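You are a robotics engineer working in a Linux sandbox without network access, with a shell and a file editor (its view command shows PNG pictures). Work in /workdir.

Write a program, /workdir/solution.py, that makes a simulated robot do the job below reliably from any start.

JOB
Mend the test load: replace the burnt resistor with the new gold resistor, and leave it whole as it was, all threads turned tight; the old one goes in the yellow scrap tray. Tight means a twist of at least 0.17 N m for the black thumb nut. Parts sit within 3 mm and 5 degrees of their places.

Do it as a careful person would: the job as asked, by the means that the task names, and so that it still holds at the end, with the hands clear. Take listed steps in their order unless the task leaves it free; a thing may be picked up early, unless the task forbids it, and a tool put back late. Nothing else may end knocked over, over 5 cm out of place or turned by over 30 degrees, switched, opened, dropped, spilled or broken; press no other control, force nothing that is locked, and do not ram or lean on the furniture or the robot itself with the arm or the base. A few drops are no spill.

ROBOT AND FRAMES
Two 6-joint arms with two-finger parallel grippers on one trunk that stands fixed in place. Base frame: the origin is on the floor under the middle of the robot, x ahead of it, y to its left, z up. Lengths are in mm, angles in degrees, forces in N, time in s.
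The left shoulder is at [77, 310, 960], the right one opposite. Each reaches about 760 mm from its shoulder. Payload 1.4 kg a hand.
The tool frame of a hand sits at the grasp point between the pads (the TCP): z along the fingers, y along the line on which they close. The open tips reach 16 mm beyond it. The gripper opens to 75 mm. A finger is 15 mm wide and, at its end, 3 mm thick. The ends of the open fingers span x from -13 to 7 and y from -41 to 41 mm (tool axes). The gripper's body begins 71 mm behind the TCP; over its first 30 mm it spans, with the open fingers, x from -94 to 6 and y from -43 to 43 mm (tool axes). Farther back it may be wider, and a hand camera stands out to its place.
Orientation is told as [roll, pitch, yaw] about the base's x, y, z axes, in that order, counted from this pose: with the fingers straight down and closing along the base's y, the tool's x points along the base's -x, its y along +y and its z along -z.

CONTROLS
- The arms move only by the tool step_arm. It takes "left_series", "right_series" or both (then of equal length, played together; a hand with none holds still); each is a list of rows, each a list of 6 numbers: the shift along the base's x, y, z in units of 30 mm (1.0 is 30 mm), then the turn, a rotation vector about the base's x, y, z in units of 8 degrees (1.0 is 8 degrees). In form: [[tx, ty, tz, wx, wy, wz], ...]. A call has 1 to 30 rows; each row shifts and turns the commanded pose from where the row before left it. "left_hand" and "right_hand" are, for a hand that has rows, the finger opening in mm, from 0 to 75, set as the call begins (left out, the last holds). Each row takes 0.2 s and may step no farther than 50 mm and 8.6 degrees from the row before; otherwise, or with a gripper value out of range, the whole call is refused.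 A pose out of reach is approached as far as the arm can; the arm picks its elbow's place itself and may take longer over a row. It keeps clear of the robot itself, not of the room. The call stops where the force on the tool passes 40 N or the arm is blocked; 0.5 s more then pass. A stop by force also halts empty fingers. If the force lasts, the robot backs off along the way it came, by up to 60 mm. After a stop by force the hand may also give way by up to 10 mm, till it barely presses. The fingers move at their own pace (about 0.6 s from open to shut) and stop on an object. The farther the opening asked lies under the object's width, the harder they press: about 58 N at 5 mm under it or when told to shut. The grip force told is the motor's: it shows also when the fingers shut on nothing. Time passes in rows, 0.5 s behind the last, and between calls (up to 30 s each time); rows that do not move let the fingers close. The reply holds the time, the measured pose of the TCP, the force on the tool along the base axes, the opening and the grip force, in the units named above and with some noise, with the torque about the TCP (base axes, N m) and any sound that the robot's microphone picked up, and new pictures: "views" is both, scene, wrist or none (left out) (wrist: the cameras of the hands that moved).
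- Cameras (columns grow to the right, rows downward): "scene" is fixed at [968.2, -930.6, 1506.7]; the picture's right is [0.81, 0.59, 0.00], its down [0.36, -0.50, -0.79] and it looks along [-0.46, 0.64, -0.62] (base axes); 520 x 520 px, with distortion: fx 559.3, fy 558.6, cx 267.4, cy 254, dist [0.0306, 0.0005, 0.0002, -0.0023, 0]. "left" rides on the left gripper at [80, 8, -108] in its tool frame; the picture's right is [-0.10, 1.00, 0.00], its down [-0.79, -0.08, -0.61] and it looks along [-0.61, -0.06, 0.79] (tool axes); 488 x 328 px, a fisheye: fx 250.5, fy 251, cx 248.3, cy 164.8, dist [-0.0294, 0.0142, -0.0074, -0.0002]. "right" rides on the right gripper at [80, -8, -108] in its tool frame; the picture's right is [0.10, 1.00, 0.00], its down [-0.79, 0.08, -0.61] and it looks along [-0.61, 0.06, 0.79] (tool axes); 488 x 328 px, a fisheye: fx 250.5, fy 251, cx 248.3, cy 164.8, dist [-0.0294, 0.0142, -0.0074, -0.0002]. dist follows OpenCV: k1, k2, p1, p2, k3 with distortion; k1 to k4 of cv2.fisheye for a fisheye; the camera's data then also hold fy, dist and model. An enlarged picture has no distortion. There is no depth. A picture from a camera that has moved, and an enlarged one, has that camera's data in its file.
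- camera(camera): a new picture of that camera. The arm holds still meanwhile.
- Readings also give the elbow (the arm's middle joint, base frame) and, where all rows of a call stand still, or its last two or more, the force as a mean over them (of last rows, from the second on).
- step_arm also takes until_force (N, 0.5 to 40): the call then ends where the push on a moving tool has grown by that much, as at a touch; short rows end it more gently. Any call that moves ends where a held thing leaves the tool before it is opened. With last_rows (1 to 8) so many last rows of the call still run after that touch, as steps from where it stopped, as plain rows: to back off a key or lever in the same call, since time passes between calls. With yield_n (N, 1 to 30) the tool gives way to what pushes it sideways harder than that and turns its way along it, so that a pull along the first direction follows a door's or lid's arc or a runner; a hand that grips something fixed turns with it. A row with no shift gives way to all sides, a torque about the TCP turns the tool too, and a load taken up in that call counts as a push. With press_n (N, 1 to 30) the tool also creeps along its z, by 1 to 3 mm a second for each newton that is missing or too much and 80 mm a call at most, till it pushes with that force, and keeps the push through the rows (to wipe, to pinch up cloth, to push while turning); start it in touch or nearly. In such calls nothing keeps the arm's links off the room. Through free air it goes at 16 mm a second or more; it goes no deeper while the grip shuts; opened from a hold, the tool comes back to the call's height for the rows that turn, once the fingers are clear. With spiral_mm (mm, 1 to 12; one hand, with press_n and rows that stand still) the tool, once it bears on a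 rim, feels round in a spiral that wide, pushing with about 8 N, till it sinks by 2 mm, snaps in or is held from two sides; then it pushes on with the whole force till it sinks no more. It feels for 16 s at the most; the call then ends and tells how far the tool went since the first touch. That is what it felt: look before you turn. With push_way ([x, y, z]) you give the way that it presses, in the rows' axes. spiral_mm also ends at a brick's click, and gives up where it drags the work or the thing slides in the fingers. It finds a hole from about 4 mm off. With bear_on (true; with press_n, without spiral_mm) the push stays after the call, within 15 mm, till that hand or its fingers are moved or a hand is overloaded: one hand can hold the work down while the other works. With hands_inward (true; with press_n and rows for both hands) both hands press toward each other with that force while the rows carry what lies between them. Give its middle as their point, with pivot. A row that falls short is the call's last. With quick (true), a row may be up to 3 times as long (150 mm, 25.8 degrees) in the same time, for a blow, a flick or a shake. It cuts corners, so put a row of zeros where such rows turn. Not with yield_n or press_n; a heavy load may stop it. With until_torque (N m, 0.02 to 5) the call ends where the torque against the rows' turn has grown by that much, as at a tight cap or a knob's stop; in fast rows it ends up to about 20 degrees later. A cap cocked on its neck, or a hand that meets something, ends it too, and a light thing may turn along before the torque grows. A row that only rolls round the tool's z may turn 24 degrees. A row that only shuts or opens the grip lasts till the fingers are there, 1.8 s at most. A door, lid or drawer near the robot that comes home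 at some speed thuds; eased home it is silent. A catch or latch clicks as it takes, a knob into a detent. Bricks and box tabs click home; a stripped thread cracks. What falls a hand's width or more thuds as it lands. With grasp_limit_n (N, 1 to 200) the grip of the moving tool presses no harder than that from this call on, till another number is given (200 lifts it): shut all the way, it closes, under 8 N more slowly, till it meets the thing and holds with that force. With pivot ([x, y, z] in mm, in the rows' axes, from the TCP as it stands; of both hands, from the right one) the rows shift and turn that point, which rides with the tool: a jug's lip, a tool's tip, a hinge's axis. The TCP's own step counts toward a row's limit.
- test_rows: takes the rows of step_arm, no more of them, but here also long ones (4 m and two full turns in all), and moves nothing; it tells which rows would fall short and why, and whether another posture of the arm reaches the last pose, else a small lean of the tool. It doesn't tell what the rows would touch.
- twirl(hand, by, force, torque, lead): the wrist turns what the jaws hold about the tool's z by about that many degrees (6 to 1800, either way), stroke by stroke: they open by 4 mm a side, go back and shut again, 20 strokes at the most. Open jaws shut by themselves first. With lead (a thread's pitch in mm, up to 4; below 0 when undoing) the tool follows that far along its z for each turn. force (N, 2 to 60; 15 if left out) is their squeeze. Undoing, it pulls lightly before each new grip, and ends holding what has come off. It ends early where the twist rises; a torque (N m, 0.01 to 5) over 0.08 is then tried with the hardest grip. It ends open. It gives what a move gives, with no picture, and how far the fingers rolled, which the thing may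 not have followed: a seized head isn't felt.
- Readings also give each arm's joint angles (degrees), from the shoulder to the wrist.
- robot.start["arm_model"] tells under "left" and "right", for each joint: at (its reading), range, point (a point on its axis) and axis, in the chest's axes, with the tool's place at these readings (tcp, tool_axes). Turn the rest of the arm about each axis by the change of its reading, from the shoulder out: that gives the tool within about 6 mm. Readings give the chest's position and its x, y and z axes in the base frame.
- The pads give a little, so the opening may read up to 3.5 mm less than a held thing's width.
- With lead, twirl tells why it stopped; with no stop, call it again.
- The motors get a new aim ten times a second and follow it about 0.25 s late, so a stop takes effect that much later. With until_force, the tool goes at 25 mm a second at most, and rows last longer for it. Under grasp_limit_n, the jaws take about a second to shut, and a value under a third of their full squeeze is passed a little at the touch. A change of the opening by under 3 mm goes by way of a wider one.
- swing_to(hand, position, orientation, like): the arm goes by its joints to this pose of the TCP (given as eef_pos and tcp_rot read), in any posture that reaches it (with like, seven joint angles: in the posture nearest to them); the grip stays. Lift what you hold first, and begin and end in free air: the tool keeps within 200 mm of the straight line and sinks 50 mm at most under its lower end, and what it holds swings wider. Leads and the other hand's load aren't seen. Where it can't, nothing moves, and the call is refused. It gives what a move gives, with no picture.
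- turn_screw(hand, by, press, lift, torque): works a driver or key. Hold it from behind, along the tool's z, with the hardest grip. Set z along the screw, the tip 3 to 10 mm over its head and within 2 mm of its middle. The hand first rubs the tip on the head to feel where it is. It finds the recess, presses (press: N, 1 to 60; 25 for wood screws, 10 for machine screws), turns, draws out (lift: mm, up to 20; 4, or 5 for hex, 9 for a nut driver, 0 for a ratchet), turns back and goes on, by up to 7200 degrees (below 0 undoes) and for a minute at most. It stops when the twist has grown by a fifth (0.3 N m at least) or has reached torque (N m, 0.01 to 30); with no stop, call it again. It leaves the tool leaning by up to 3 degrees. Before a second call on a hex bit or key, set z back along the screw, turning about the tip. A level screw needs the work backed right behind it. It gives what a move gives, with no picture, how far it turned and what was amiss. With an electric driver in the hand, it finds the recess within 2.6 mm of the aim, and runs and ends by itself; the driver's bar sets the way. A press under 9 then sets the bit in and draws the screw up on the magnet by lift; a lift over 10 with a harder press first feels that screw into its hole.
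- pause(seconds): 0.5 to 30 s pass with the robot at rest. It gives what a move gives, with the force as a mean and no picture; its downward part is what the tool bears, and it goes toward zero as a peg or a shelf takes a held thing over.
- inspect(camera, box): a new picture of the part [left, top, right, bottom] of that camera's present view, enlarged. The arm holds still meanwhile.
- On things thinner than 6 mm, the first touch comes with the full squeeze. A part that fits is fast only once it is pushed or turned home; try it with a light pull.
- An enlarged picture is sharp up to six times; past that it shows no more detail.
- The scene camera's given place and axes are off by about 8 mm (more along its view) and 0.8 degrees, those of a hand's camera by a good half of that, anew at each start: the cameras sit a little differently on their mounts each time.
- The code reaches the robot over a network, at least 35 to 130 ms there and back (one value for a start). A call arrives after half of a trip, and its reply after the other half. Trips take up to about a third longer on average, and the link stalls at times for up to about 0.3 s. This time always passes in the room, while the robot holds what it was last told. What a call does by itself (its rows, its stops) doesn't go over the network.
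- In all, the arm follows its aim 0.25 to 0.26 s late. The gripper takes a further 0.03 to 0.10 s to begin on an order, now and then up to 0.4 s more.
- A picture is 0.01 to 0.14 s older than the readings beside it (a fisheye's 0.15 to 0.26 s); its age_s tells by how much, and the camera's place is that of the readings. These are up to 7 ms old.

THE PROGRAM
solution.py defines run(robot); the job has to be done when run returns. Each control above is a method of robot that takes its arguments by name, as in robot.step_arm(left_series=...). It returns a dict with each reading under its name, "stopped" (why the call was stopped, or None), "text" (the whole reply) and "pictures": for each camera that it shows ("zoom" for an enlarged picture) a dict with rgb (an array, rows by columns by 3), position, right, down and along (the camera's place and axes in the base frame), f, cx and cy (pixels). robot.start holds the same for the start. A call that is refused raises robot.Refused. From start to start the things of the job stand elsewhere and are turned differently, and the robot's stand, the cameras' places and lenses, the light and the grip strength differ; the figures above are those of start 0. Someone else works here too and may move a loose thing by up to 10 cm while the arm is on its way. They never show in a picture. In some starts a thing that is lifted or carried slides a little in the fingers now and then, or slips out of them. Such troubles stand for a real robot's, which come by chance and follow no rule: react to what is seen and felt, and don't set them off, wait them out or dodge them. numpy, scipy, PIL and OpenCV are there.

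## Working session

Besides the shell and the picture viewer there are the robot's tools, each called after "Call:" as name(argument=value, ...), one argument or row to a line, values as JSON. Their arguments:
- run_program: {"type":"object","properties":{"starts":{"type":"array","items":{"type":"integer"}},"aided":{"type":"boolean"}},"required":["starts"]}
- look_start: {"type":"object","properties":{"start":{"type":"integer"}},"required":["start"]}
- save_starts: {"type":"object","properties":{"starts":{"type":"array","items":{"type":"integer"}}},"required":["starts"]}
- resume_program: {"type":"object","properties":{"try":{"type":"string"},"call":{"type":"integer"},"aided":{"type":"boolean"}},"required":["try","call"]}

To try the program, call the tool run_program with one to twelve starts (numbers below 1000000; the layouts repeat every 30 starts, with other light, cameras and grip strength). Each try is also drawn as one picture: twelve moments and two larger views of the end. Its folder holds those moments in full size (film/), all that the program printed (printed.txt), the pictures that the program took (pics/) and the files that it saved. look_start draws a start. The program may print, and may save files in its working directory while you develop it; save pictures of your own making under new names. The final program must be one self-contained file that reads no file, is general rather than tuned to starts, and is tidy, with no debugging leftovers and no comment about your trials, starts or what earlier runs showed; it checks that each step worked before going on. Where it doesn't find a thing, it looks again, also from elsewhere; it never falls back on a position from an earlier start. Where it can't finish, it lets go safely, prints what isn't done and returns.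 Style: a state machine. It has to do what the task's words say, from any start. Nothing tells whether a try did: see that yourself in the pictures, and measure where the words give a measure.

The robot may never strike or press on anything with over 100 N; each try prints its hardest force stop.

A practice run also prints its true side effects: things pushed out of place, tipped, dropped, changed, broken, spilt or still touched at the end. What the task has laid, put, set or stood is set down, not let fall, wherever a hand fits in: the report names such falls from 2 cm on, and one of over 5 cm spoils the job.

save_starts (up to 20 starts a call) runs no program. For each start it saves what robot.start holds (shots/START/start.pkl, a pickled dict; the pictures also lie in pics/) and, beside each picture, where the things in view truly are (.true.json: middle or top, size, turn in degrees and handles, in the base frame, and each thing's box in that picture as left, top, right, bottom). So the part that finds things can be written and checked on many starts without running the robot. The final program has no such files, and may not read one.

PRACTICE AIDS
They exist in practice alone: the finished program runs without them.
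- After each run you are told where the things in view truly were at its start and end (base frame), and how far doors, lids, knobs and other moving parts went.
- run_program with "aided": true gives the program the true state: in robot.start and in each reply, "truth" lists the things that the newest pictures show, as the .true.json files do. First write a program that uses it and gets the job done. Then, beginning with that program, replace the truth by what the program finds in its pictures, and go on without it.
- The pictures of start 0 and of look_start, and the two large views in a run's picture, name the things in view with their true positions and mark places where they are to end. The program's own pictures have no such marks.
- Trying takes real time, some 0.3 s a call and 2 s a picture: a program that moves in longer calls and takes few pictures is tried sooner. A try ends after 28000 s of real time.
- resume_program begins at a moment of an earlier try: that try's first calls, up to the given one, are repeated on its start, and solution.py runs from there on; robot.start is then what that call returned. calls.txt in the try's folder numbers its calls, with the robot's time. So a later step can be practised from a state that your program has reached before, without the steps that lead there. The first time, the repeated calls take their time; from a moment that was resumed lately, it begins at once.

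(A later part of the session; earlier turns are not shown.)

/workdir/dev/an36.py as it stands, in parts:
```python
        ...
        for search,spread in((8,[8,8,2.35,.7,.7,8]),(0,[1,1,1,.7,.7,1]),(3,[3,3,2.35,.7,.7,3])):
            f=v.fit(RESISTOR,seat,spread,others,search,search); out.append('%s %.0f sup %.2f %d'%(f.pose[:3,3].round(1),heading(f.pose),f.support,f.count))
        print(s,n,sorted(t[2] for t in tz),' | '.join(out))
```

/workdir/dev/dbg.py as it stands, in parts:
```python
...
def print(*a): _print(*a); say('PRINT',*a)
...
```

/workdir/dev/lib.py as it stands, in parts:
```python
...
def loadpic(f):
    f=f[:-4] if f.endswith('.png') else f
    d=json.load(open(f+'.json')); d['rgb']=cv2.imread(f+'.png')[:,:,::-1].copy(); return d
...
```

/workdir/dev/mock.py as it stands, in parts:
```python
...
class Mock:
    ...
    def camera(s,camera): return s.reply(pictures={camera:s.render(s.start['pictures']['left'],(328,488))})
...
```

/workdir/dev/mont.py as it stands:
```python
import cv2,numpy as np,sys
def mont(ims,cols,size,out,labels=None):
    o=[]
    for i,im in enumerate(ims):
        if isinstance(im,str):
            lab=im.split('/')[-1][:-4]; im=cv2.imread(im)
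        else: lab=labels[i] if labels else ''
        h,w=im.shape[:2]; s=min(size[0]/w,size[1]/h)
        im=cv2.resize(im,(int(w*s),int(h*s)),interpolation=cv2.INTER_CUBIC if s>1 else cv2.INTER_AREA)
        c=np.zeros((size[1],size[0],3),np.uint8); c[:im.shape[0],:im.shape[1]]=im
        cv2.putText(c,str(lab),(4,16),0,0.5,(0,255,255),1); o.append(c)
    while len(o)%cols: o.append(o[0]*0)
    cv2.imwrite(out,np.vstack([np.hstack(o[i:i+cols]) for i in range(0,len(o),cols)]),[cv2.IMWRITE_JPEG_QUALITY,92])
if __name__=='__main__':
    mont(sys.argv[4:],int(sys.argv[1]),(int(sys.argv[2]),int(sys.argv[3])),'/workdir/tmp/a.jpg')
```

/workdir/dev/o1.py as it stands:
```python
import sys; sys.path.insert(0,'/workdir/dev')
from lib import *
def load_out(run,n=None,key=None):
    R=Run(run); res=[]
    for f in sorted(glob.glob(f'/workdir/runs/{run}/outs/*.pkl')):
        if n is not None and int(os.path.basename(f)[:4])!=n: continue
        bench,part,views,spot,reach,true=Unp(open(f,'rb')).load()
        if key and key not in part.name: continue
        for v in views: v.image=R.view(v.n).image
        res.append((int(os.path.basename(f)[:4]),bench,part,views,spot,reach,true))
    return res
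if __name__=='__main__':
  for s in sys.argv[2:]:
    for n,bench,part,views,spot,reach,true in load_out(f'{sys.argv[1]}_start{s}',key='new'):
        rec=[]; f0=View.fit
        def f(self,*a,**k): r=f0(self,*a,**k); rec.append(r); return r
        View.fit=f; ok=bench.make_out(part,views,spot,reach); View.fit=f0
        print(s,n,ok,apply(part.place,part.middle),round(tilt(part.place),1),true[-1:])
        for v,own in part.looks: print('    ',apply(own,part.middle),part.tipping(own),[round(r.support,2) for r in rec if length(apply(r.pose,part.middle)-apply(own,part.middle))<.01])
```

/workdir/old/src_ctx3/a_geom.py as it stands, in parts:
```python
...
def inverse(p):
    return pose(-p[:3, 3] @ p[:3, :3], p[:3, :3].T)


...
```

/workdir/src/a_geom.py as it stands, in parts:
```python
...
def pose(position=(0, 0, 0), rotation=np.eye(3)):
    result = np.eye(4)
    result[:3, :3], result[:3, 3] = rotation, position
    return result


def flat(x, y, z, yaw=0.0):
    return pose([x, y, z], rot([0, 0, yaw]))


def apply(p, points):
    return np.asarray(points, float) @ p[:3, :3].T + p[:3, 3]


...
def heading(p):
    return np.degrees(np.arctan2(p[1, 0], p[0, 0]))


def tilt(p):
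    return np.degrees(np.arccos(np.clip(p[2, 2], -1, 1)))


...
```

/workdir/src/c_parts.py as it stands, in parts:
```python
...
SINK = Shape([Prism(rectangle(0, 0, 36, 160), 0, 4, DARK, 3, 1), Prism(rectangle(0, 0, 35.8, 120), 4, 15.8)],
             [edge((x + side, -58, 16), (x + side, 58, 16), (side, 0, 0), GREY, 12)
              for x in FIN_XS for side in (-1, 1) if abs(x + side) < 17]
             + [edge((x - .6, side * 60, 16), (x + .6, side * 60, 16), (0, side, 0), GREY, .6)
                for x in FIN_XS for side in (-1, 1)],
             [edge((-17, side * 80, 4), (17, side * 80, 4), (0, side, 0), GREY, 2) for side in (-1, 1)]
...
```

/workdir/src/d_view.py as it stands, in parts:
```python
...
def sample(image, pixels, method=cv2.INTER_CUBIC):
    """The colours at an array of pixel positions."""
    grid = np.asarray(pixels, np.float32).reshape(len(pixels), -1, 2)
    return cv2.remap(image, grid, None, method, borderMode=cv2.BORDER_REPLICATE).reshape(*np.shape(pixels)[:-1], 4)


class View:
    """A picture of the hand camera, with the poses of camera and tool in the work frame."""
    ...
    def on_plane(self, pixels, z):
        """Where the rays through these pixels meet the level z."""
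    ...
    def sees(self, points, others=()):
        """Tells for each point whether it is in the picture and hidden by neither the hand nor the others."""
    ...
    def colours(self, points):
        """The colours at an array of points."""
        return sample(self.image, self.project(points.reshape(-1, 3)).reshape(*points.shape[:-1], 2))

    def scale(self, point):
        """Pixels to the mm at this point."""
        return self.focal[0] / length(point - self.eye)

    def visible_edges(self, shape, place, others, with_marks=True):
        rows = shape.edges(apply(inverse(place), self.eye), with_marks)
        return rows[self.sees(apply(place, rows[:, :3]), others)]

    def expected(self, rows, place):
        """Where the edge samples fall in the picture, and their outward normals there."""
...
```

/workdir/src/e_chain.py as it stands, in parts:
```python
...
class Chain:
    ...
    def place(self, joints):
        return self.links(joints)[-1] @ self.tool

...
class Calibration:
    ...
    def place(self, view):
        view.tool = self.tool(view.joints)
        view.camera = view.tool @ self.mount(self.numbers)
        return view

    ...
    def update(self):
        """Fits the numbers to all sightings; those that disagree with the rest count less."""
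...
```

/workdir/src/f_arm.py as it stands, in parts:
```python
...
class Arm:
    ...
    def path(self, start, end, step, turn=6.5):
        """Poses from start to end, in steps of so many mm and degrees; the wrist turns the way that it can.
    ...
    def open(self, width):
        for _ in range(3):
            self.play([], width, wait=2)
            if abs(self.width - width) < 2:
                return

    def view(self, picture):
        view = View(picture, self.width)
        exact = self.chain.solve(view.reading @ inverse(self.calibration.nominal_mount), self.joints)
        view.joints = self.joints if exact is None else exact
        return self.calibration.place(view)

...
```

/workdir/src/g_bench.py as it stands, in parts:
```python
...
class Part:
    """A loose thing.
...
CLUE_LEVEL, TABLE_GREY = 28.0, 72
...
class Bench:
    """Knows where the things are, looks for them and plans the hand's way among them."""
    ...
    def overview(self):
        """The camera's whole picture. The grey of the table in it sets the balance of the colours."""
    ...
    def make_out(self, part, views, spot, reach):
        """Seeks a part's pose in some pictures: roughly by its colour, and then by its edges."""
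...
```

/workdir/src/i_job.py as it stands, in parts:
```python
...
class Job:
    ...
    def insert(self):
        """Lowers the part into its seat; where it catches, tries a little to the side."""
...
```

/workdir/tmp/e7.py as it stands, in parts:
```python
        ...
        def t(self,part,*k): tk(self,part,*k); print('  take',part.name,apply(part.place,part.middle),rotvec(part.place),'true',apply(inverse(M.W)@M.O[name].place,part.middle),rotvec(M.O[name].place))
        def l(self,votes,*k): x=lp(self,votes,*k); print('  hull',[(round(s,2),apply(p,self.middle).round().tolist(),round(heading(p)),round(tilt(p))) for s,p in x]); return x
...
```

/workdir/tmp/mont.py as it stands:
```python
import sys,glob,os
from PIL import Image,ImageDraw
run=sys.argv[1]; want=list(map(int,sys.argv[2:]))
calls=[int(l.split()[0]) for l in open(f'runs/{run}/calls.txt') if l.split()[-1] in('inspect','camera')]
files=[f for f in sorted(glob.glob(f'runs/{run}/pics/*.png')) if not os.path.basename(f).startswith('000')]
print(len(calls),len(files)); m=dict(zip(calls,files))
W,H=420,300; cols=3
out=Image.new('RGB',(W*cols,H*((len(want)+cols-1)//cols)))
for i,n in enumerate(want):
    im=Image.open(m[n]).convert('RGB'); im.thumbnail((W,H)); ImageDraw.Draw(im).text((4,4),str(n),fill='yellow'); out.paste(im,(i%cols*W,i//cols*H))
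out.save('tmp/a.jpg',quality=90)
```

```bash
cd /workdir && cat dev/lib.py; echo ----; cat dev/o5.py; echo ---; cat dev/o4.py | head -50; ls -d runs/*/outs | wc -l; grep -h "OUT heat" runs/*/log.txt | wc -l;  grep "OUT heat" runs/0{19,2}*/log.txt | cut -c1-220
```

```text
import glob,json,pickle,os,sys,time
sys.path[:0]=['/workdir/dev','/workdir']
from mont import mont
for f in sorted(glob.glob('/workdir/src/[a-z]_*.py')): exec(compile(open(f).read(),f,'exec'))
np.set_printoptions(precision=2,suppress=True,linewidth=200)
def loadpic(f):
    f=f[:-4] if f.endswith('.png') else f
    d=json.load(open(f+'.json')); d['rgb']=cv2.imread(f+'.png')[:,:,::-1].copy(); return d
def overlay(v,items,k=1,others=(),gain=1.):
    items=[(*i,others)[:3] for i in items]
    im=cv2.resize(np.clip(255*(v.image[:,:,2::-1]/255)**(1/gain),0,255).astype(np.uint8),None,fx=k,fy=k,interpolation=cv2.INTER_CUBIC)
    for j,(shape,place,others) in enumerate(items):
        rows=shape.edges(apply(inverse(place),v.eye)); P=apply(place,rows[:,:3]); ok=v.sees(P,others)
        for u,o in zip(v.project(P),ok):
            if o: cv2.circle(im,tuple(np.round(((u+.5)*k-.5)*16).astype(int)),12,[(0,255,0),(255,0,255),(255,255,0),(0,128,255)][j%4],-1,cv2.LINE_AA,4)
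    return im
def shape_of(n): return case_shape(() if n=='case10' else (-42,42)) if n.startswith('case') else globals().get(n)
class Run:
    def __init__(s,d):
        s.d='/workdir/runs/'+d; s.D=pickle.load(open(s.d+'/dbg.pkl','rb')); s.views={v['n']:v for v in s.D['views']}
        num=lambda f:int(os.path.basename(f).split('_')[0])
        fs=sorted([f for f in glob.glob(s.d+'/pics/*.png') if num(f)>0],key=num); s.files=dict(zip(sorted(s.views)[::-1],fs[::-1]))
        s.start=int(d.split('start')[1])
    def view(s,n):
        m=s.views[n]; v=View(loadpic(s.files[n]),m['width']); v.joints=m['joints']; v.camera=m['camera']; v.tool=m['tool']; v.truth=m['truth']; v.n=n; return v
    def fits(s,n=None,name=None): return [f for f in s.D['fits'] if (n is None or f[0]==n) and (name is None or f[1]==name)]
    def over(s,n,k=1,gain=1.):
        v=s.view(n); fs=s.fits(n)
        if fs: v.tool=fs[-1][6]@inverse(v.camera)@v.tool; v.camera=fs[-1][6]
        return overlay(v,[(shape_of(f[1]),f[3],[(shape_of(n),p) for n,p in f[8]] if len(f)>8 else ()) for f in fs if shape_of(f[1])],k,gain=gain)
    def calls(s,a,b):
        for i,(k,kw,r) in enumerate(s.D['calls'][a-1:b],a):
            if 'left_eef_pos' in r: print(i,k,len(kw.get('left_series',[])),(np.sum(kw.get('left_series',[[0]*6]),0)*np.repeat([30,8],3)).round(1),r['left_eef_pos'],r['left_tcp_rot'],np.array(r['left_joint angles'])[MOVING_JOINTS].round(0),r['left_wrist_force'],r['left_width'],(r['stopped'] or '')[:40])
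class Unp(pickle.Unpickler):
    def persistent_load(s,k): return None if k=='robot' else np.zeros((328,488,4),np.float32) if k=='image' else globals()[k]
def ckpt(run,n):
    fs=sorted(glob.glob(f'/workdir/runs/{run}/ckpt/*.pkl')); f=[f for f in fs if int(os.path.basename(f)[:4])<=n][-1]
    return Unp(open(f,'rb')).load()
def hand_probes(w): return np.vstack([finger_probes(w),WRIST.probes(12)])
----
import sys; sys.path.insert(0,'/workdir/dev')
from o1 import *
# o5.py key run_start ... : make_out, then the ways to hold
def job(a):
    out=[]; seen=[]
    for n,bench,part,views,spot,reach,true in load_out(a if '_' in a else '018_start'+a,key=sys.argv[1]):
        true=[t for t in true if np.hypot(*(np.array(t[0][:2])-spot))<reach and not(part is bench.spare and t[0][2]==26 and abs(abs(t[0][1])-42)<3)]
        if not true or str(true) in seen: continue
        seen.append(str(true))
        fresh=Bench(bench.arm); new=fresh.parts[bench.parts.index(part)]; part.support,part.sure=new.support,new.sure
        ok=bench.make_out(part,views,spot,reach)
        mid=lambda p: apply(p,(part.shape.corners.min(0)+part.shape.corners.max(0))/2).round().astype(int).tolist()
        t=time.time(); ways=sorted(bench.ways_to_hold(part),key=lambda w:w.cost) if ok else []
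        out.append(' '.join(map(str,(a,n,part.name[:5],'OK' if ok else '--',*([mid(part.place),round(heading(part.place)),round(tilt(part.place))] if ok else []),'true',*[([int(x) for x in t[0]],int(t[1]+90),t[2]) for t in true],'ways',len(ways),'%.1fs'%(time.time()-t),[(round(w.cost),w.grip.yaw,w.grip.shift,hand_angles(w.place@inverse(w.hold)).round().tolist()) for w in ways[:2]]))))
    return '\n'.join(out)
from multiprocessing import Pool
with Pool(2) as p:
    for r in p.imap(job,sys.argv[2:]):
        if r: print(r)
---
import sys; sys.path.insert(0,'/workdir/dev')
from o1 import *
# o4.py key run_start ... : all examinations of a part, against truth
def job(a):
    out=[]
    for n,bench,part,views,spot,reach,true in load_out(a if '_' in a else '018_start'+a,key=sys.argv[1]):
        true=[t for t in true if np.hypot(*(np.array(t[0][:2])-spot))<reach+20 and not(part is bench.spare and t[0][2]==26 and abs(abs(t[0][1])-42)<3)]
        if a in seen and len(seen[a])>=int(os.environ.get('N',99)): break
        key=str(true)
        if seen.setdefault(a,[]).count(key)>=int(os.environ.get('K',2)): continue
        seen[a].append(key)
        fresh=Bench(bench.arm); new=fresh.parts[bench.parts.index(part)]; part.support,part.sure=new.support,new.sure
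        G=[]; f0=Part.likely_poses; rec=[]; c0=Bench.convinces
        def f(self,*x): g=f0(self,*x); G.extend(g); return g
        def c(self,p,fit): rec[:]=sorted({*rec,round(float(fit.support),2)})[::-1]; return c0(self,p,fit)
        Part.likely_poses=f; Bench.convinces=c; t=time.time(); ok=bench.make_out(part,views,spot,reach); Part.likely_poses=f0; Bench.convinces=c0
        mid=lambda p: apply(p,(part.shape.corners.min(0)+part.shape.corners.max(0))/2).round().astype(int).tolist()
        out.append(' '.join(map(str,(a,n,part.name[:5],spot.round().astype(int),'OK' if ok else '--',*([mid(part.place),round(heading(part.place)),round(tilt(part.place))] if ok else []),'sup',rec[:3],"%.0fs"%(time.time()-t),"| hull",round(G[0][0],2),mid(G[0][1]),round(heading(G[0][1])),round(tilt(G[0][1])),'| true',*[([int(x) for x in t[0]],int(t[1]+90),t[2]) for t in true]))))
    return '\n'.join(out)
seen={}
from multiprocessing import Pool
with Pool(2) as p:
    for r in p.imap(job,sys.argv[2:]):
        if r: print(r)
52
44
runs/019_start42/log.txt:[254 466.2] OUT heat sink [ 45.18 159.55] False TRUE [([-1.0, 163.0, 36.0], -38.0, 0)]
runs/019_start42/log.txt:[260 498.6] OUT heat sink [107.55 546.19] False TRUE [([-1.0, 163.0, 36.0], -38.0, 0)]
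runs/019_start42/log.txt:[266 512.8] OUT heat sink [ 111.53 -198.76] False TRUE [([-1.0, 163.0, 36.0], -38.0, 0)]
runs/019_start42/log.txt:[272 543.0] OUT heat sink [  3.42 238.29] (array([  0. , 163.8,  40.7]), 52, 0) TRUE [([-1.0, 163.0, 36.0], -38.0, 0)]
runs/019_start45/log.txt:[317 583.3] OUT heat sink [ 17.4  229.52] (array([ -3. , 231.8,  21.3]), 71, 0) TRUE [([-4.0, 232.0, 16.0], -18.0, 0)]
runs/019_start46/log.txt:[427 692.8] OUT heat sink [-24.65 267.33] False TRUE [([-55.0, 279.0, 8.0], 1.0, 0)]
runs/019_start46/log.txt:[433 726.9] OUT heat sink [105.7  547.42] False TRUE [([-55.0, 279.0, 8.0], 1.0, 0)]
runs/019_start46/log.txt:[439 753.9] OUT heat sink [  1.77 279.61] (array([-54. , 270.8,   9.9]), 91, 3) TRUE [([-55.0, 279.0, 8.0], 1.0, 0)]
runs/019_start50/log.txt:[443 698.6] OUT heat sink [ 6.25 32.64] (array([-14. ,  33.8,  57.6]), 22, 5) TRUE [([-14.0, 36.0, 54.0], -68.0, 7)]
runs/019_start51/log.txt:[370 611.6] OUT heat sink [ 30.36 146.48] (array([ 28.6, 152.1,  22.7]), 62, 7) TRUE [([28.0, 151.0, 23.0], -28.0, 26)]
runs/023_start129/log.txt:[383 632.4] OUT heat sink [ -8.46 480.08] (array([ -0.1, 490.5,  16.5]), 72, 0) TRUE [([-6.0, 487.0, 11.0], -18.0, 0)]
```

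```bash
cd /workdir && cat dev/o1.py; grep -l "OUT heat" runs/*/log.txt; grep -h "OUT " runs/*/log.txt | awk '{print $4,$5}' | sort | uniq -c; grep -h "convinces heat" runs/02*/log.txt | awk '{print $6,$7}' | sort | awk '{k=$1" "int($2*10)/10; c[k]++} END{for(k in c) print k,c[k]}' | sort
```

```text
import sys; sys.path.insert(0,'/workdir/dev')
from lib import *
def load_out(run,n=None,key=None):
    R=Run(run); res=[]
    for f in sorted(glob.glob(f'/workdir/runs/{run}/outs/*.pkl')):
        if n is not None and int(os.path.basename(f)[:4])!=n: continue
        bench,part,views,spot,reach,true=Unp(open(f,'rb')).load()
        if key and key not in part.name: continue
        for v in views: v.image=R.view(v.n).image
        res.append((int(os.path.basename(f)[:4]),bench,part,views,spot,reach,true))
    return res
if __name__=='__main__':
  for s in sys.argv[2:]:
    for n,bench,part,views,spot,reach,true in load_out(f'{sys.argv[1]}_start{s}',key='new'):
        rec=[]; f0=View.fit
        def f(self,*a,**k): r=f0(self,*a,**k); rec.append(r); return r
        View.fit=f; ok=bench.make_out(part,views,spot,reach); View.fit=f0
        print(s,n,ok,apply(part.place,part.middle),round(tilt(part.place),1),true[-1:])
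        for v,own in part.looks: print('    ',apply(own,part.middle),part.tipping(own),[round(r.support,2) for r in rec if length(apply(r.pose,part.middle)-apply(own,part.middle))<.01])
runs/018_start12/log.txt
runs/018_start20/log.txt
runs/018_start21/log.txt
runs/019_start42/log.txt
runs/019_start45/log.txt
runs/019_start46/log.txt
runs/019_start50/log.txt
runs/019_start51/log.txt
runs/023_start129/log.txt
     12 burnt resistor
     90 cover [
      1 cover [-10.3
      1 cover [-10.31
      1 cover [-16.51
      1 cover [-18.92
      8 cover [-28.41
      1 cover [-30.61
      1 cover [-30.64
      1 cover [-30.95
      1 cover [-31.15
      1 cover [-31.87
      1 cover [-31.88
      1 cover [-32.58
      1 cover [-32.94
      1 cover [-33.1
      1 cover [-44.59
      1 cover [-44.62
      7 cover [-44.72
      1 cover [-44.83
      1 cover [-44.86
      1 cover [-44.91
      2 cover [-44.96
      1 cover [-45.27
      1 cover [-49.15
      1 cover [-5.27
      1 cover [-5.45
      1 cover [-5.46
      1 cover [-50.04
      2 cover [-6.27
      1 cover [-6.31
      1 cover [-6.43
      1 cover [-67.89
      1 cover [-9.28
      1 cover [-9.76
      1 cover [-9.86
      1 cover [-9.88
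      1 cover [-9.92
      1 cover [10.21
      1 cover [11.69
      1 cover [15.09
      1 cover [24.26
      1 cover [24.28
     44 heat sink
      5 left thumb
     86 new resistor
     23 right thumb
     53 scrap tray
False 0.1 1
False 0.2 1
True 0.2 1
True 0.3 1
True 0.4 18
True 0.5 62
True 0.6 87
True 0.7 19
True 0.8 9
True 0.9 1
```

```bash
cd /workdir && cat > dev/o6.py <<'EOF'
import sys; sys.path.insert(0,'/workdir/dev')
from o1 import *
import copy
def clean_views(run,origin,calls,width=75):
    cs=[int(l.split()[0]) for l in open(f'/workdir/runs/{run}/calls.txt') if l.split()[-1] in('inspect','camera')]
    fs=[f for f in sorted(glob.glob(f'/workdir/runs/{run}/pics/*.png')) if not os.path.basename(f).startswith('000')]
    m=dict(zip(cs,fs)); out=[]
    mount=MOUNT
    for n in calls:
        v=View(loadpic(m[n]),width); v.camera=pose(-np.array(origin,float))@v.reading; v.tool=v.camera@inverse(mount); v.n=n; out.append(v)
    return out
base=load_out('023_start129',key='heat')[0]
MOUNT=base[1].arm.calibration.nominal_mount
def cases138():
    res=[]
    for over,calls in ((448,(450,452,454)),(461,(463,465,467)),(474,(476,478,480)),(474,(482,484,486)),(474,(488,490,492)),(494,(496,498,500)),(494,(502,505,507))):
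        bench=Bench(base[1].arm); o=(510,100,800)
        bench.cover.place=flat(0,415,0,0); bench.cover.seated=False
        for nut,p in zip(bench.nuts,((-20,130),(30,130))): nut.place=flat(*p,8); nut.seated=False
        bench.sink.seated=False; bench.sink.lost=True; bench.sink.place=flat(0,280,0,90)
        ov=clean_views('025_start138',o,[over])[0]
        class A:
            def look(s): return ov
        arm=bench.arm; bench.arm=A(); bench.overview(); bench.arm=arm
        views=clean_views('025_start138',o,calls)
        spot=np.mean([v.on_plane(np.array(v.image.shape[1::-1])/2,CLUE_LEVEL)[0,:2] for v in views],0)
        res.append((calls[0],bench,bench.sink,views,spot,115,[]))
    return res
def run_case(a,c):
    n,bench,part,views,spot,reach,true=c
    true=[t for t in true if np.hypot(*(np.array(t[0][:2])-spot))<reach+20]
    fresh=Bench(bench.arm); new=fresh.parts[bench.parts.index(part)]; part.support,part.sure=new.support,new.sure
    part.__dict__.update({k:v for k,v in new.__dict__.items() if k not in part.__dict__})
    G=[]; f0=Part.likely_poses; rec=[]; c0=Bench.convinces
    def f(self,*x): g=f0(self,*x); G.extend(g); return g
    def cv(self,p,fit): rec.append(fit); return c0(self,p,fit)
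    Part.likely_poses=f; Bench.convinces=cv; t=time.time(); ok=bench.make_out(part,views,spot,reach); Part.likely_poses=f0; Bench.convinces=c0
    mid=lambda p: apply(p,(part.shape.corners.min(0)+part.shape.corners.max(0))/2).round().astype(int).tolist()
    bestfit=max(rec,key=lambda f:f.support) if rec else None
    print(a,n,part.name[:5],spot.round().astype(int),'OK' if ok else '--',*([mid(bestfit.pose),round(heading(bestfit.pose)),round(tilt(bestfit.pose)),'sup %.2f'%bestfit.support] if rec else []),"| hull",round(G[0][0],2),'| true',*[([int(x) for x in t[0]],int(t[1]+90),t[2]) for t in true],flush=True)
    return dict(a=a,n=n,name=part.name,ok=ok,pose=bestfit and bestfit.pose,sup=bestfit and bestfit.support,true=true,hull=G[0][0])
def job(a):
    out=[]; seen=[]
    for c in (cases138() if a=='138' else load_out(a,key=KEY)):
        key=str(c[-1])+str(np.round(c[4]/30))
        if key in seen and a!='138': continue
        seen.append(key); out.append(run_case(a,c))
    return out
if __name__=='__main__':
    KEY=sys.argv[1]
    from multiprocessing import Pool
    with Pool(2) as p: R=sum(p.map(job,sys.argv[2:],1),[])
    pickle.dump(R,open(f'/workdir/tmp/o6_{KEY}.pkl','wb'))
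EOF
time OMP_NUM_THREADS=1 timeout 560 python3 dev/o6.py heat 138 018_start12 018_start20 018_start21 019_start42 019_start45 019_start46 019_start50 019_start51 023_start129 2>&1 | cut -c1-220
```

```text
018_start12 342 heat  [-7 59] OK [-15, 46, 54] 23 9 sup 0.78 | hull 0.79 | true ([-16, 46, 54], 24, 10)
138 450 heat  [ 50 238] OK [-55, 296, 8] -88 3 sup 0.60 | hull 0.51 | true
018_start12 386 heat  [ 26 238] OK [-5, 251, 16] 76 8 sup 0.77 | hull 0.75 | true ([-5, 250, 14], 76, 9)
138 463 heat  [132 517] OK [133, 595, 19] -4 34 sup 0.42 | hull 0.65 | true
138 476 heat  [119 572] -- | hull 0.43 | true
138 482 heat  [123 452] -- | hull 0.43 | true
018_start12 392 heat  [108 548] -- [119, 614, 11] -7 52 sup 0.39 | hull 0.48 | true
138 488 heat  [223 590] OK [314, 709, 102] 40 42 sup 0.48 | hull 0.5 | true
138 496 heat  [ 46 398] OK [-75, 317, 3] 87 24 sup 0.52 | hull 0.5 | true
018_start12 420 heat  [233 408] -- [274, 318, 15] -80 2 sup 0.21 | hull 0.68 | true
018_start12 428 heat  [ 56 399] -- [1, 265, 27] 173 42 sup 0.14 | hull 0.64 | true
018_start12 434 heat  [103 555] -- | hull 0.42 | true
018_start12 460 heat  [116 561] -- | hull 0.4 | true
138 502 heat  [-104  295] OK [-64, 302, 14] -88 1 sup 0.52 | hull 0.88 | true
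018_start20 846 heat  [ -3 192] OK [1, 198, 16] -117 1 sup 0.70 | hull 0.9 | true ([-1, 198, 16], 63, 0)
018_start12 466 heat  [187 690] -- [251, 734, 21] -89 1 sup 0.32 | hull 0.55 | true
018_start20 878 heat  [ 32 156] OK [32, 161, 20] 87 26 sup 0.77 | hull 0.93 | true ([29, 162, 23], 86, 27)
018_start20 884 heat  [ 114 -215] -- | hull 0.24 | true
018_start12 480 heat  [ 14 416] -- [-19, 244, 30] -1 14 sup 0.21 | hull 0.53 | true
018_start20 893 heat  [ 6 28] -- [69, 218, 30] 2 4 sup 0.31 | hull 0.84 | true
018_start12 488 heat  [ 18 258] OK [-5, 248, 17] 76 5 sup 0.54 | hull 0.83 | true ([-5, 250, 14], 76, 9)
018_start20 906 heat  [ 57 157] OK [30, 162, 20] -93 24 sup 0.45 | hull 0.93 | true ([29, 162, 23], 86, 27)
018_start21 377 heat  [ 30 114] OK [7, 124, 45] 21 20 sup 0.61 | hull 0.81 | true ([9, 125, 46], 23, 22)
018_start20 939 heat  [ 15 221] OK [2, 216, 16] 90 0 sup 0.70 | hull 0.81 | true ([1, 214, 16], 90, 0)
018_start21 431 heat  [ 115 -204] -- [240, -304, 34] -13 29 sup 0.31 | hull 0.56 | true
019_start42 254 heat  [ 45 160] -- [47, 129, 35] 45 54 sup 0.35 | hull 0.75 | true ([-1, 163, 36], 52, 0)
019_start42 260 heat  [108 546] -- | hull 0.43 | true
018_start21 439 heat  [107 537] -- [134, 584, 15] 180 2 sup 0.30 | hull 0.52 | true
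019_start42 266 heat  [ 112 -199] -- [246, -274, 53] -96 1 sup 0.28 | hull 0.51 | true
019_start42 272 heat  [  3 238] OK [0, 164, 39] -128 1 sup 0.72 | hull 0.81 | true ([-1, 163, 36], 52, 0)
019_start45 317 heat  [ 17 230] OK [-3, 232, 19] -109 1 sup 0.81 | hull 0.76 | true ([-4, 232, 16], 72, 0)
018_start21 488 heat  [155 407] -- [218, 313, 36] 80 41 sup 0.32 | hull 0.79 | true
018_start21 496 heat  [ 39 408] -- | hull 0.25 | true
019_start46 427 heat  [-25 267] OK [-55, 279, 9] -89 1 sup 0.68 | hull 0.79 | true ([-55, 279, 8], 91, 0)
018_start21 504 heat  [ 53 226] OK [10, 125, 47] 20 22 sup 0.85 | hull 0.64 | true ([9, 125, 46], 23, 22)
019_start46 433 heat  [106 547] -- [182, 694, 35] 4 12 sup 0.34 | hull 0.59 | true
019_start50 443 heat  [ 6 33] OK [-14, 34, 56] -158 5 sup 0.66 | hull 0.85 | true ([-14, 36, 54], 22, 7)
019_start46 439 heat  [  2 280] OK [-55, 276, 8] -90 1 sup 0.68 | hull 0.7 | true ([-55, 279, 8], 91, 0)
023_start129 383 heat  [ -8 480] OK [0, 491, 15] 72 1 sup 0.68 | hull 0.79 | true ([-6, 487, 11], 72, 0)
019_start51 370 heat  [ 30 146] OK [28, 152, 21] 62 7 sup 0.48 | hull 0.88 | true ([28, 151, 23], 62, 26)
real	5m0.099s
user	9m37.285s
sys	0m4.384s
```

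```bash
cd /workdir && cat > dev/o7.py <<'EOF'
import sys; sys.path.insert(0,'/workdir/dev')
from o6 import *
def strength(view,shape,place,others):
    rows=view.visible_edges(shape,place,others)
    if len(rows)<8: return 0.,0.
    pixels,normals=view.expected(rows,place); k=max(1.5,.8*view.scale(place[:3,3]))
    inner,outer=(sample(view.image,(pixels+s*k*normals)[:,None])[:,0] for s in(-1,1))
    d=((inner-outer)*rows[:,9:]).sum(1); m=(inner+outer)[:,:3].mean(1)/2
    return round(float(np.median(d)),1),round(float(np.median(d/(m+10))),2)
def fins(view,place):
    xs=np.arange(-17,17.01,.5)[:-1]; g=np.stack(np.meshgrid(xs,np.arange(-50,51,5.),[16.]),-1)[:,:,0]
    P=apply(place,g); s=view.colours(P)[...,:3].mean(2); ok=view.sees(P.reshape(-1,3)).reshape(s.shape).all(1)
    if ok.sum()<3: return 0.
    s=s[ok]; a=np.abs(((s-s.mean(1)[:,None])*np.exp(2j*np.pi*xs/(34/6))).mean(1))/(s.mean(1)+10)
    return round(float(np.median(a)),3)
def one(a,c):
    n,bench,part,views,spot,reach,true=c
    true=[t for t in true if np.hypot(*(np.array(t[0][:2])-spot))<reach+20]
    fresh=Bench(bench.arm); new=fresh.parts[bench.parts.index(part)]; part.support,part.sure=new.support,new.sure
    rec=[]; a0=Bench.agreed
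    def ag(self,*x): r=a0(self,*x); rec.append(r); return r
    others=bench.others(part)
    Bench.agreed=ag; ok=bench.make_out(part,views,spot,reach); Bench.agreed=a0
    mid=lambda p: apply(p,(part.shape.corners.min(0)+part.shape.corners.max(0))/2).round().astype(int).tolist()
    if not rec: return
    fit,looks=max(rec,key=lambda r:r[0].support)
    print(a,n,part.name[:5],'OK' if ok else '--',mid(fit.pose),round(tilt(fit.pose)),'sup %.2f'%fit.support,[strength(v,part.outline,p,others) for v,p in looks],*([[fins(v,fit.pose) for v in views]] if part.shape is SINK else []),'| true',*[[int(x) for x in t[0]] for t in true],flush=True)
def job(a):
    a,key=a.split(':'); seen=[]
    if a=='138':
        cs=cases138()
        if key!='heat':
            cs2=[]
            for n,bench,part,views,spot,reach,true in cs[:6]:
                bench.sink.place,bench.sink.lost=flat(-58,298,0,90),False
                p=bench.burnt if key=='burnt' else bench.nuts[0]; p.lost=True; p.place=flat(0,300,0); p.seated=False
                for d in ((0,0),(-45,0),(-20,45),(-20,-45)): cs2.append((n,bench,p,views,spot+d,p.size[1]/2+35,[]))
            cs=cs2
    else: cs=load_out(a,key=key)
    for c in cs:
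        k=str(c[-1])+str(np.round(c[4]/30))
        if k in seen and a!='138': continue
        seen.append(k); one(a,c)
if __name__=='__main__':
    from multiprocessing import Pool
    with Pool(2) as p: p.map(job,sys.argv[1:],1)
EOF
H=$(grep -l "OUT heat" runs/*/log.txt | cut -d/ -f2 | sed 's/$/:heat/'); N=$(grep -l "OUT .* thumb" runs/*/log.txt | cut -d/ -f2 | sed 's/$/:thumb/'); B=$(grep -l "OUT burnt" runs/*/log.txt | cut -d/ -f2 | sed 's/$/:burnt/')
OMP_NUM_THREADS=1 timeout 570 python3 dev/o7.py 138:heat 138:thumb 138:burnt $N $B $H > tmp/o7.txt 2>&1; sort -k3,3 -s tmp/o7.txt | cut -c1-200
```

```text
138 450 burnt -- [95, 168, 8] 68 sup 0.25 [(2.3, 0.05)] | true
138 450 burnt -- [54, 240, 4] 91 sup 0.35 [(2.7, 0.04), (5.7, 0.1), (3.2, 0.05)] | true
138 450 burnt -- [82, 238, 7] 91 sup 0.33 [(2.4, 0.05), (1.9, 0.03)] | true
138 450 burnt -- [86, 166, 17] 41 sup 0.23 [(3.6, 0.07), (5.1, 0.08), (2.8, 0.05)] | true
138 463 burnt OK [137, 558, 12] 49 sup 0.50 [(6.7, 0.13), (2.3, 0.04), (6.0, 0.11)] | true
138 463 burnt OK [150, 547, 11] 65 sup 0.55 [(3.4, 0.05), (4.8, 0.09), (11.1, 0.12)] | true
138 463 burnt OK [136, 558, 12] 30 sup 0.52 [(6.5, 0.1), (6.0, 0.09)] | true
138 463 burnt -- [185, 471, 10] 159 sup 0.36 [(6.0, 0.1), (2.1, 0.03), (2.7, 0.03)] | true
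138 476 burnt OK [138, 591, 11] 14 sup 0.44 [(2.7, 0.04), (4.9, 0.09), (4.5, 0.08)] | true
138 476 burnt OK [133, 586, 16] 87 sup 0.50 [(5.3, 0.09), (8.7, 0.16), (6.9, 0.16)] | true
138 476 burnt -- [134, 580, 12] 20 sup 0.40 [(5.7, 0.11), (2.9, 0.05), (2.5, 0.04)] | true
138 476 burnt OK [129, 581, 14] 32 sup 0.43 [(14.5, 0.4), (3.5, 0.06), (4.8, 0.09)] | true
138 482 burnt -- [131, 381, 111] 155 sup 0.37 [(5.4, 0.11), (0.3, 0.01), (4.2, 0.07)] | true
138 482 burnt -- [156, 377, 119] 88 sup 0.35 [(2.9, 0.05), (3.6, 0.06)] | true
138 482 burnt OK [140, 563, 12] 38 sup 0.60 [(13.2, 0.2), (5.4, 0.1), (11.0, 0.2)] | true
138 488 burnt -- [100, 605, 21] 95 sup 0.25 [(1.3, 0.03), (1.9, 0.04)] | true
138 488 burnt -- [216, 692, 45] 51 sup 0.34 [(6.0, 0.13), (5.5, 0.13)] | true
138 488 burnt -- [141, 569, 2] 12 sup 0.25 [(0.9, 0.01), (2.1, 0.04), (1.8, 0.04)] | true
138 496 burnt OK [-28, 421, 11] 4 sup 0.57 [(12.7, 0.2), (7.0, 0.07), (38.6, 0.38)] | true
138 496 burnt OK [-25, 420, 12] 38 sup 0.58 [(2.2, 0.04), (31.6, 0.71), (11.2, 0.14)] | true
138 496 burnt OK [-26, 417, 13] 16 sup 0.54 [(11.5, 0.2), (28.1, 0.57), (24.5, 0.28)] | true
018_start12 560 burnt OK [-26, -184, 20] 90 sup 0.84 [(34.9, 0.54), (20.5, 0.54), (35.8, 0.5)] | true [-25, -182, 21]
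018_start17 302 burnt OK [-28, -159, 32] 157 sup 0.64 [(11.1, 0.23), (31.3, 0.48), (53.2, 0.59)] | true [-28, -156, 33]
018_start23 341 burnt OK [-76, -99, 16] 91 sup 0.85 [(15.3, 0.35), (59.0, 0.84), (68.4, 0.69)] | true [-78, -97, 17]
018_start26 291 burnt OK [-55, -207, 44] 3 sup 0.61 [(16.9, 0.29), (11.6, 0.22), (29.5, 0.44)] | true [-54, -204, 43]
018_start26 426 burnt OK [-12, -167, 20] 90 sup 0.81 [(52.2, 0.75), (43.4, 0.49), (33.8, 0.54)] | true [-11, -165, 21]
019_start53 347 burnt OK [0, -1, 28] 89 sup 0.81 [(51.6, 0.54), (23.4, 0.31), (40.9, 0.46)] | true [0, -1, 27]
019_start53 390 burnt OK [-64, -80, 19] 159 sup 0.78 [(29.3, 0.6), (31.8, 0.49), (30.3, 0.61)] | true [-65, -81, 21]
019_start56 295 burnt OK [-14, -169, 22] 2 sup 0.88 [(35.8, 0.41), (26.0, 0.49), (18.1, 0.25)] | true [-13, -167, 22]
138 450 heat  OK [-55, 296, 8] 3 sup 0.60 [(41.9, 0.74), (46.2, 1.13), (55.5, 1.26)] [0.349, 0.465, 0.356] | true
138 463 heat  OK [133, 595, 19] 34 sup 0.42 [(20.3, 0.42), (2.1, 0.04), (1.4, 0.02)] [0.008, 0.05, 0.062] | true
138 488 heat  OK [314, 709, 102] 42 sup 0.48 [(179.9, 1.36), (4.5, 0.07)] [0.124, 0.003, 0.002] | true
138 496 heat  OK [-75, 317, 3] 24 sup 0.52 [(4.2, 0.14), (11.9, 0.36), (3.6, 0.11)] [0.052, 0.182, 0.0] | true
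138 502 heat  OK [-64, 302, 14] 1 sup 0.52 [(27.1, 0.67), (8.0, 0.19), (3.7, 0.05)] [0.304, 0.216, 0.208] | true
018_start12 342 heat  OK [-15, 46, 54] 9 sup 0.78 [(42.1, 0.85), (24.7, 0.58), (34.5, 1.02)] [0.357, 0.293, 0.359] | true [-16, 46, 54]
018_start12 386 heat  OK [-5, 251, 16] 8 sup 0.77 [(49.2, 0.7), (33.1, 0.92), (49.6, 1.17)] [0.294, 0.356, 0.464] | true [-5, 250, 14]
018_start20 846 heat  OK [1, 198, 16] 1 sup 0.70 [(39.9, 0.65), (37.0, 0.69), (52.9, 0.83)] [0.193, 0.255, 0.343] | true [-1, 198, 16]
018_start12 392 heat  -- [119, 614, 11] 52 sup 0.39 [(4.6, 0.1), (4.4, 0.09), (1.3, 0.02)] [0.014, 0.03, 0.031] | true
018_start20 878 heat  OK [32, 161, 20] 26 sup 0.77 [(32.3, 0.57), (27.5, 0.57), (5.5, 0.1)] [0.316, 0.208, 0.141] | true [29, 162, 23]
018_start12 420 heat  -- [274, 318, 15] 2 sup 0.21 [(1.0, 0.02), (0.8, 0.02)] [0.009, 0.009, 0.011] | true
018_start20 893 heat  -- [69, 218, 30] 4 sup 0.31 [(5.1, 0.15), (4.2, 0.11), (0.7, 0.01)] [0.0, 0.0, 0.0] | true
018_start12 428 heat  -- [1, 265, 27] 42 sup 0.14 [(-0.6, -0.0)] [0.021, 0.008, 0.0] | true
018_start20 906 heat  OK [30, 162, 20] 24 sup 0.45 [(23.6, 0.35), (26.9, 0.59), (2.3, 0.04)] [0.259, 0.218, 0.082] | true [29, 162, 23]
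018_start20 939 heat  OK [2, 216, 16] 0 sup 0.70 [(45.1, 0.89), (29.8, 0.49), (51.6, 0.87)] [0.358, 0.297, 0.36] | true [1, 214, 16]
018_start12 466 heat  -- [251, 734, 21] 1 sup 0.32 [(2.8, 0.03), (1.3, 0.02), (0.8, 0.01)] [0.006, 0.03, 0.015] | true
018_start21 377 heat  OK [7, 124, 45] 20 sup 0.61 [(42.1, 0.61), (8.5, 0.17), (17.0, 0.27)] [0.276, 0.254, 0.274] | true [9, 125, 46]
018_start12 480 heat  -- [-19, 244, 30] 14 sup 0.21 [(1.2, 0.03), (78.1, 0.67)] [0.0, 0.0, 0.0] | true
018_start21 431 heat  -- [240, -304, 34] 29 sup 0.31 [(1.2, 0.01), (2.1, 0.04), (2.3, 0.04)] [0.032, 0.032, 0.015] | true
018_start12 488 heat  OK [-5, 248, 17] 5 sup 0.54 [(37.3, 0.61), (22.5, 0.45), (46.8, 1.12)] [0.299, 0.295, 0.39] | true [-5, 250, 14]
018_start21 439 heat  -- [134, 584, 15] 2 sup 0.30 [(1.1, 0.02), (1.3, 0.02)] [0.028, 0.02, 0.019] | true
019_start42 254 heat  -- [47, 129, 35] 54 sup 0.35 [(0.6, 0.01), (4.9, 0.08)] [0.018, 0.085, 0.04] | true [-1, 163, 36]
018_start21 488 heat  -- [218, 313, 36] 41 sup 0.32 [(6.2, 0.19)] [0.01, 0.033, 0.013] | true
019_start42 266 heat  -- [246, -274, 53] 1 sup 0.28 [(4.9, 0.06), (0.8, 0.01)] [0.0, 0.019, 0.012] | true
019_start42 272 heat  OK [0, 164, 39] 1 sup 0.72 [(52.8, 0.87), (28.1, 0.5), (47.6, 0.87)] [0.328, 0.138, 0.267] | true [-1, 163, 36]
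019_start45 317 heat  OK [-3, 232, 19] 1 sup 0.81 [(49.5, 1.15), (29.0, 0.75), (56.5, 1.09)] [0.497, 0.315, 0.459] | true [-4, 232, 16]
018_start21 504 heat  OK [10, 125, 47] 22 sup 0.85 [(50.6, 0.84), (17.6, 0.28), (41.6, 0.75)] [0.432, 0.244, 0.251] | true [9, 125, 46]
019_start50 443 heat  OK [-14, 34, 56] 5 sup 0.66 [(39.5, 0.57), (49.8, 1.08)] [0.374, 0.328, 0.399] | true [-14, 36, 54]
019_start46 427 heat  OK [-55, 279, 9] 1 sup 0.68 [(53.3, 1.09), (46.1, 0.93), (73.6, 1.46)] [0.474, 0.452, 0.572] | true [-55, 279, 8]
019_start46 433 heat  -- [182, 694, 35] 12 sup 0.34 [(3.3, 0.04), (0.7, 0.01), (1.0, 0.01)] [0.0, 0.011, 0.013] | true
019_start51 370 heat  OK [28, 152, 21] 7 sup 0.48 [(24.5, 0.42), (5.6, 0.1), (10.8, 0.15)] [0.318, 0.118, 0.046] | true [28, 151, 23]
023_start129 383 heat  OK [0, 491, 15] 1 sup 0.68 [(7.2, 0.11), (47.6, 1.18), (42.0, 1.16)] [0.356, 0.435, 0.448] | true [-6, 487, 11]
019_start46 439 heat  OK [-55, 276, 8] 1 sup 0.68 [(64.5, 1.3), (30.8, 0.59), (77.9, 1.45)] [0.497, 0.398, 0.558] | true [-55, 279, 8]
138 450 left  -- [89, 183, 8] 40 sup 0.19 [] | true
138 450 left  -- [60, 240, 10] 35 sup 0.39 [(2.1, 0.05), (3.5, 0.07)] | true
138 450 left  -- [63, 228, -1] 35 sup 0.28 [(3.1, 0.08), (1.9, 0.02)] | true
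138 450 left  -- [79, 169, 24] 78 sup 0.23 [(2.6, 0.05)] | true
138 463 left  -- [162, 475, 11] 75 sup 0.40 [(4.1, 0.08), (4.7, 0.07)] | true
138 463 left  -- [137, 548, 6] 38 sup 0.41 [(3.8, 0.07), (3.1, 0.07), (3.4, 0.08)] | true
138 463 left  -- [160, 546, 6] 35 sup 0.43 [(3.2, 0.05), (4.8, 0.11)] | true
138 463 left  -- [180, 467, 6] 32 sup 0.42 [(1.9, 0.02), (1.7, 0.02)] | true
138 476 left  -- [133, 602, 10] 39 sup 0.39 [(4.0, 0.08), (2.4, 0.05), (4.6, 0.08)] | true
138 476 left  OK [137, 590, 21] 38 sup 0.50 [(9.5, 0.14), (8.1, 0.13), (3.4, 0.07)] | true
138 476 left  -- [137, 607, 7] 40 sup 0.40 [(3.7, 0.07), (2.4, 0.05), (3.8, 0.08)] | true
138 476 left  -- [158, 583, 25] 91 sup 0.46 [(2.6, 0.03), (4.0, 0.05), (-2.3, -0.03)] | true
138 482 left  -- [72, 501, 72] 89 sup 0.42 [(5.1, 0.07), (4.0, 0.07), (1.8, 0.05)] | true
138 482 left  -- [131, 425, 107] 34 sup 0.44 [(3.6, 0.08), (7.9, 0.07), (5.8, 0.15)] | true
138 482 left  -- [161, 550, 1] 31 sup 0.47 [(32.0, 0.54), (6.4, 0.09)] | true
138 482 left  -- [151, 456, 62] 32 sup 0.47 [(10.7, 0.1), (1.1, 0.02), (17.2, 0.4)] | true
138 488 left  -- [156, 536, 46] 34 sup 0.42 [(1.6, 0.02), (2.5, 0.04), (6.0, 0.12)] | true
138 488 left  -- [124, 558, 5] 36 sup 0.29 [(6.5, 0.11), (2.7, 0.07)] | true
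138 488 left  -- [237, 686, 43] 31 sup 0.33 [(2.7, 0.06), (3.0, 0.05)] | true
138 488 left  OK [257, 564, 6] 40 sup 0.50 [(7.4, 0.13), (4.8, 0.08), (5.3, 0.1)] | true
138 496 left  OK [84, 451, 105] 161 sup 0.56 [(4.4, 0.03), (4.7, 0.06), (8.7, 0.14)] | true
138 496 left  OK [-27, 440, 13] 87 sup 0.50 [(5.7, 0.07), (2.6, 0.03), (3.8, 0.03)] | true
138 496 left  -- [-30, 434, 15] 92 sup 0.37 [(4.5, 0.06), (6.1, 0.05)] | true
138 496 left  -- [-10, 320, 8] 87 sup 0.39 [(4.4, 0.11), (3.1, 0.03)] | true
018_start11 100 left  OK [15, 147, 19] 179 sup 0.74 [(52.8, 0.88), (42.3, 1.03), (56.9, 1.02)] | true [15, 145, 15]
019_start50 574 left  OK [-42, 71, 40] 91 sup 0.54 [(7.4, 0.06), (3.4, 0.03)] | true
019_start57 105 left  OK [22, 120, 15] 174 sup 0.77 [(47.0, 0.84), (44.6, 0.97), (54.2, 0.94)] | true [22, 119, 15]
019_start50 596 left  OK [28, 151, 16] 2 sup 0.76 [(20.9, 0.64), (21.5, 0.61), (46.9, 0.79)] | true [27, 150, 15] [51, 130, 15]
018_start11 188 right OK [-22, -55, 62] 176 sup 0.81 [(60.6, 0.95), (31.3, 0.87), (54.3, 1.0)] | true [-22, -55, 63]
018_start11 225 right -- [-47, 73, 40] 39 sup 0.35 [(1.2, 0.03), (7.7, 0.14)] | true
018_start11 250 right -- [-44, 80, 38] 49 sup 0.29 [(30.2, 0.31)] | true
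018_start11 256 right OK [-60, 154, 16] 177 sup 0.77 [(51.8, 0.83), (61.2, 1.18), (56.3, 1.07)] | true [-60, 154, 15]
018_start12 171 right OK [86, 34, 9] 90 sup 0.78 [(10.9, 0.45), (17.4, 0.54), (27.6, 0.69)] | true [83, 33, 12]
019_start41 193 right OK [-30, 60, 65] 128 sup 0.65 [(32.4, 0.51), (32.6, 0.89), (38.4, 0.66)] | true [-28, 59, 63]
019_start41 354 right OK [-13, 204, 20] 178 sup 0.74 [(56.5, 0.85), (55.2, 1.04), (57.3, 0.97)] | true [-14, 202, 15]
018_start12 189 right OK [84, 34, 11] 91 sup 0.68 [(12.1, 0.33), (14.4, 0.47), (24.0, 0.58)] | true [83, 33, 12]
019_start53 220 right OK [46, 137, 16] 1 sup 0.75 [(40.8, 0.81), (23.2, 0.72), (25.1, 0.66)] | true [0, 132, 15] [46, 135, 15]
019_start57 748 right OK [-11, -64, 64] 88 sup 0.56 [(4.1, 0.06), (34.1, 0.8), (9.9, 0.26)] | true [-12, -64, 66]
023_start100 177 right -- [111, 139, 9] 101 sup 0.22 [(0.8, 0.02)] | true [97, 129, 12]
019_start57 934 right OK [1, 148, 15] 174 sup 0.75 [(63.3, 1.02), (60.2, 1.15), (61.7, 1.03)] | true [0, 149, 15]
023_start100 186 right -- [150, 34, 5] 90 sup 0.01 [] | true
023_start100 192 right -- [152, 320, 10] 32 sup 0.09 [] | true
023_start100 222 right -- [183, 122, 7] 35 sup 0.01 [] | true [97, 129, 12]
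023_start100 228 right -- [81, 219, 7] 60 sup 0.08 [] | true
023_start100 256 right -- [-44, 242, 7] 92 sup 0.18 [(4.4, 0.09)] | true
023_start100 272 right OK [94, 127, 12] 86 sup 0.65 [(4.9, 0.15), (13.4, 0.28), (26.3, 0.62)] | true [97, 129, 12]
```

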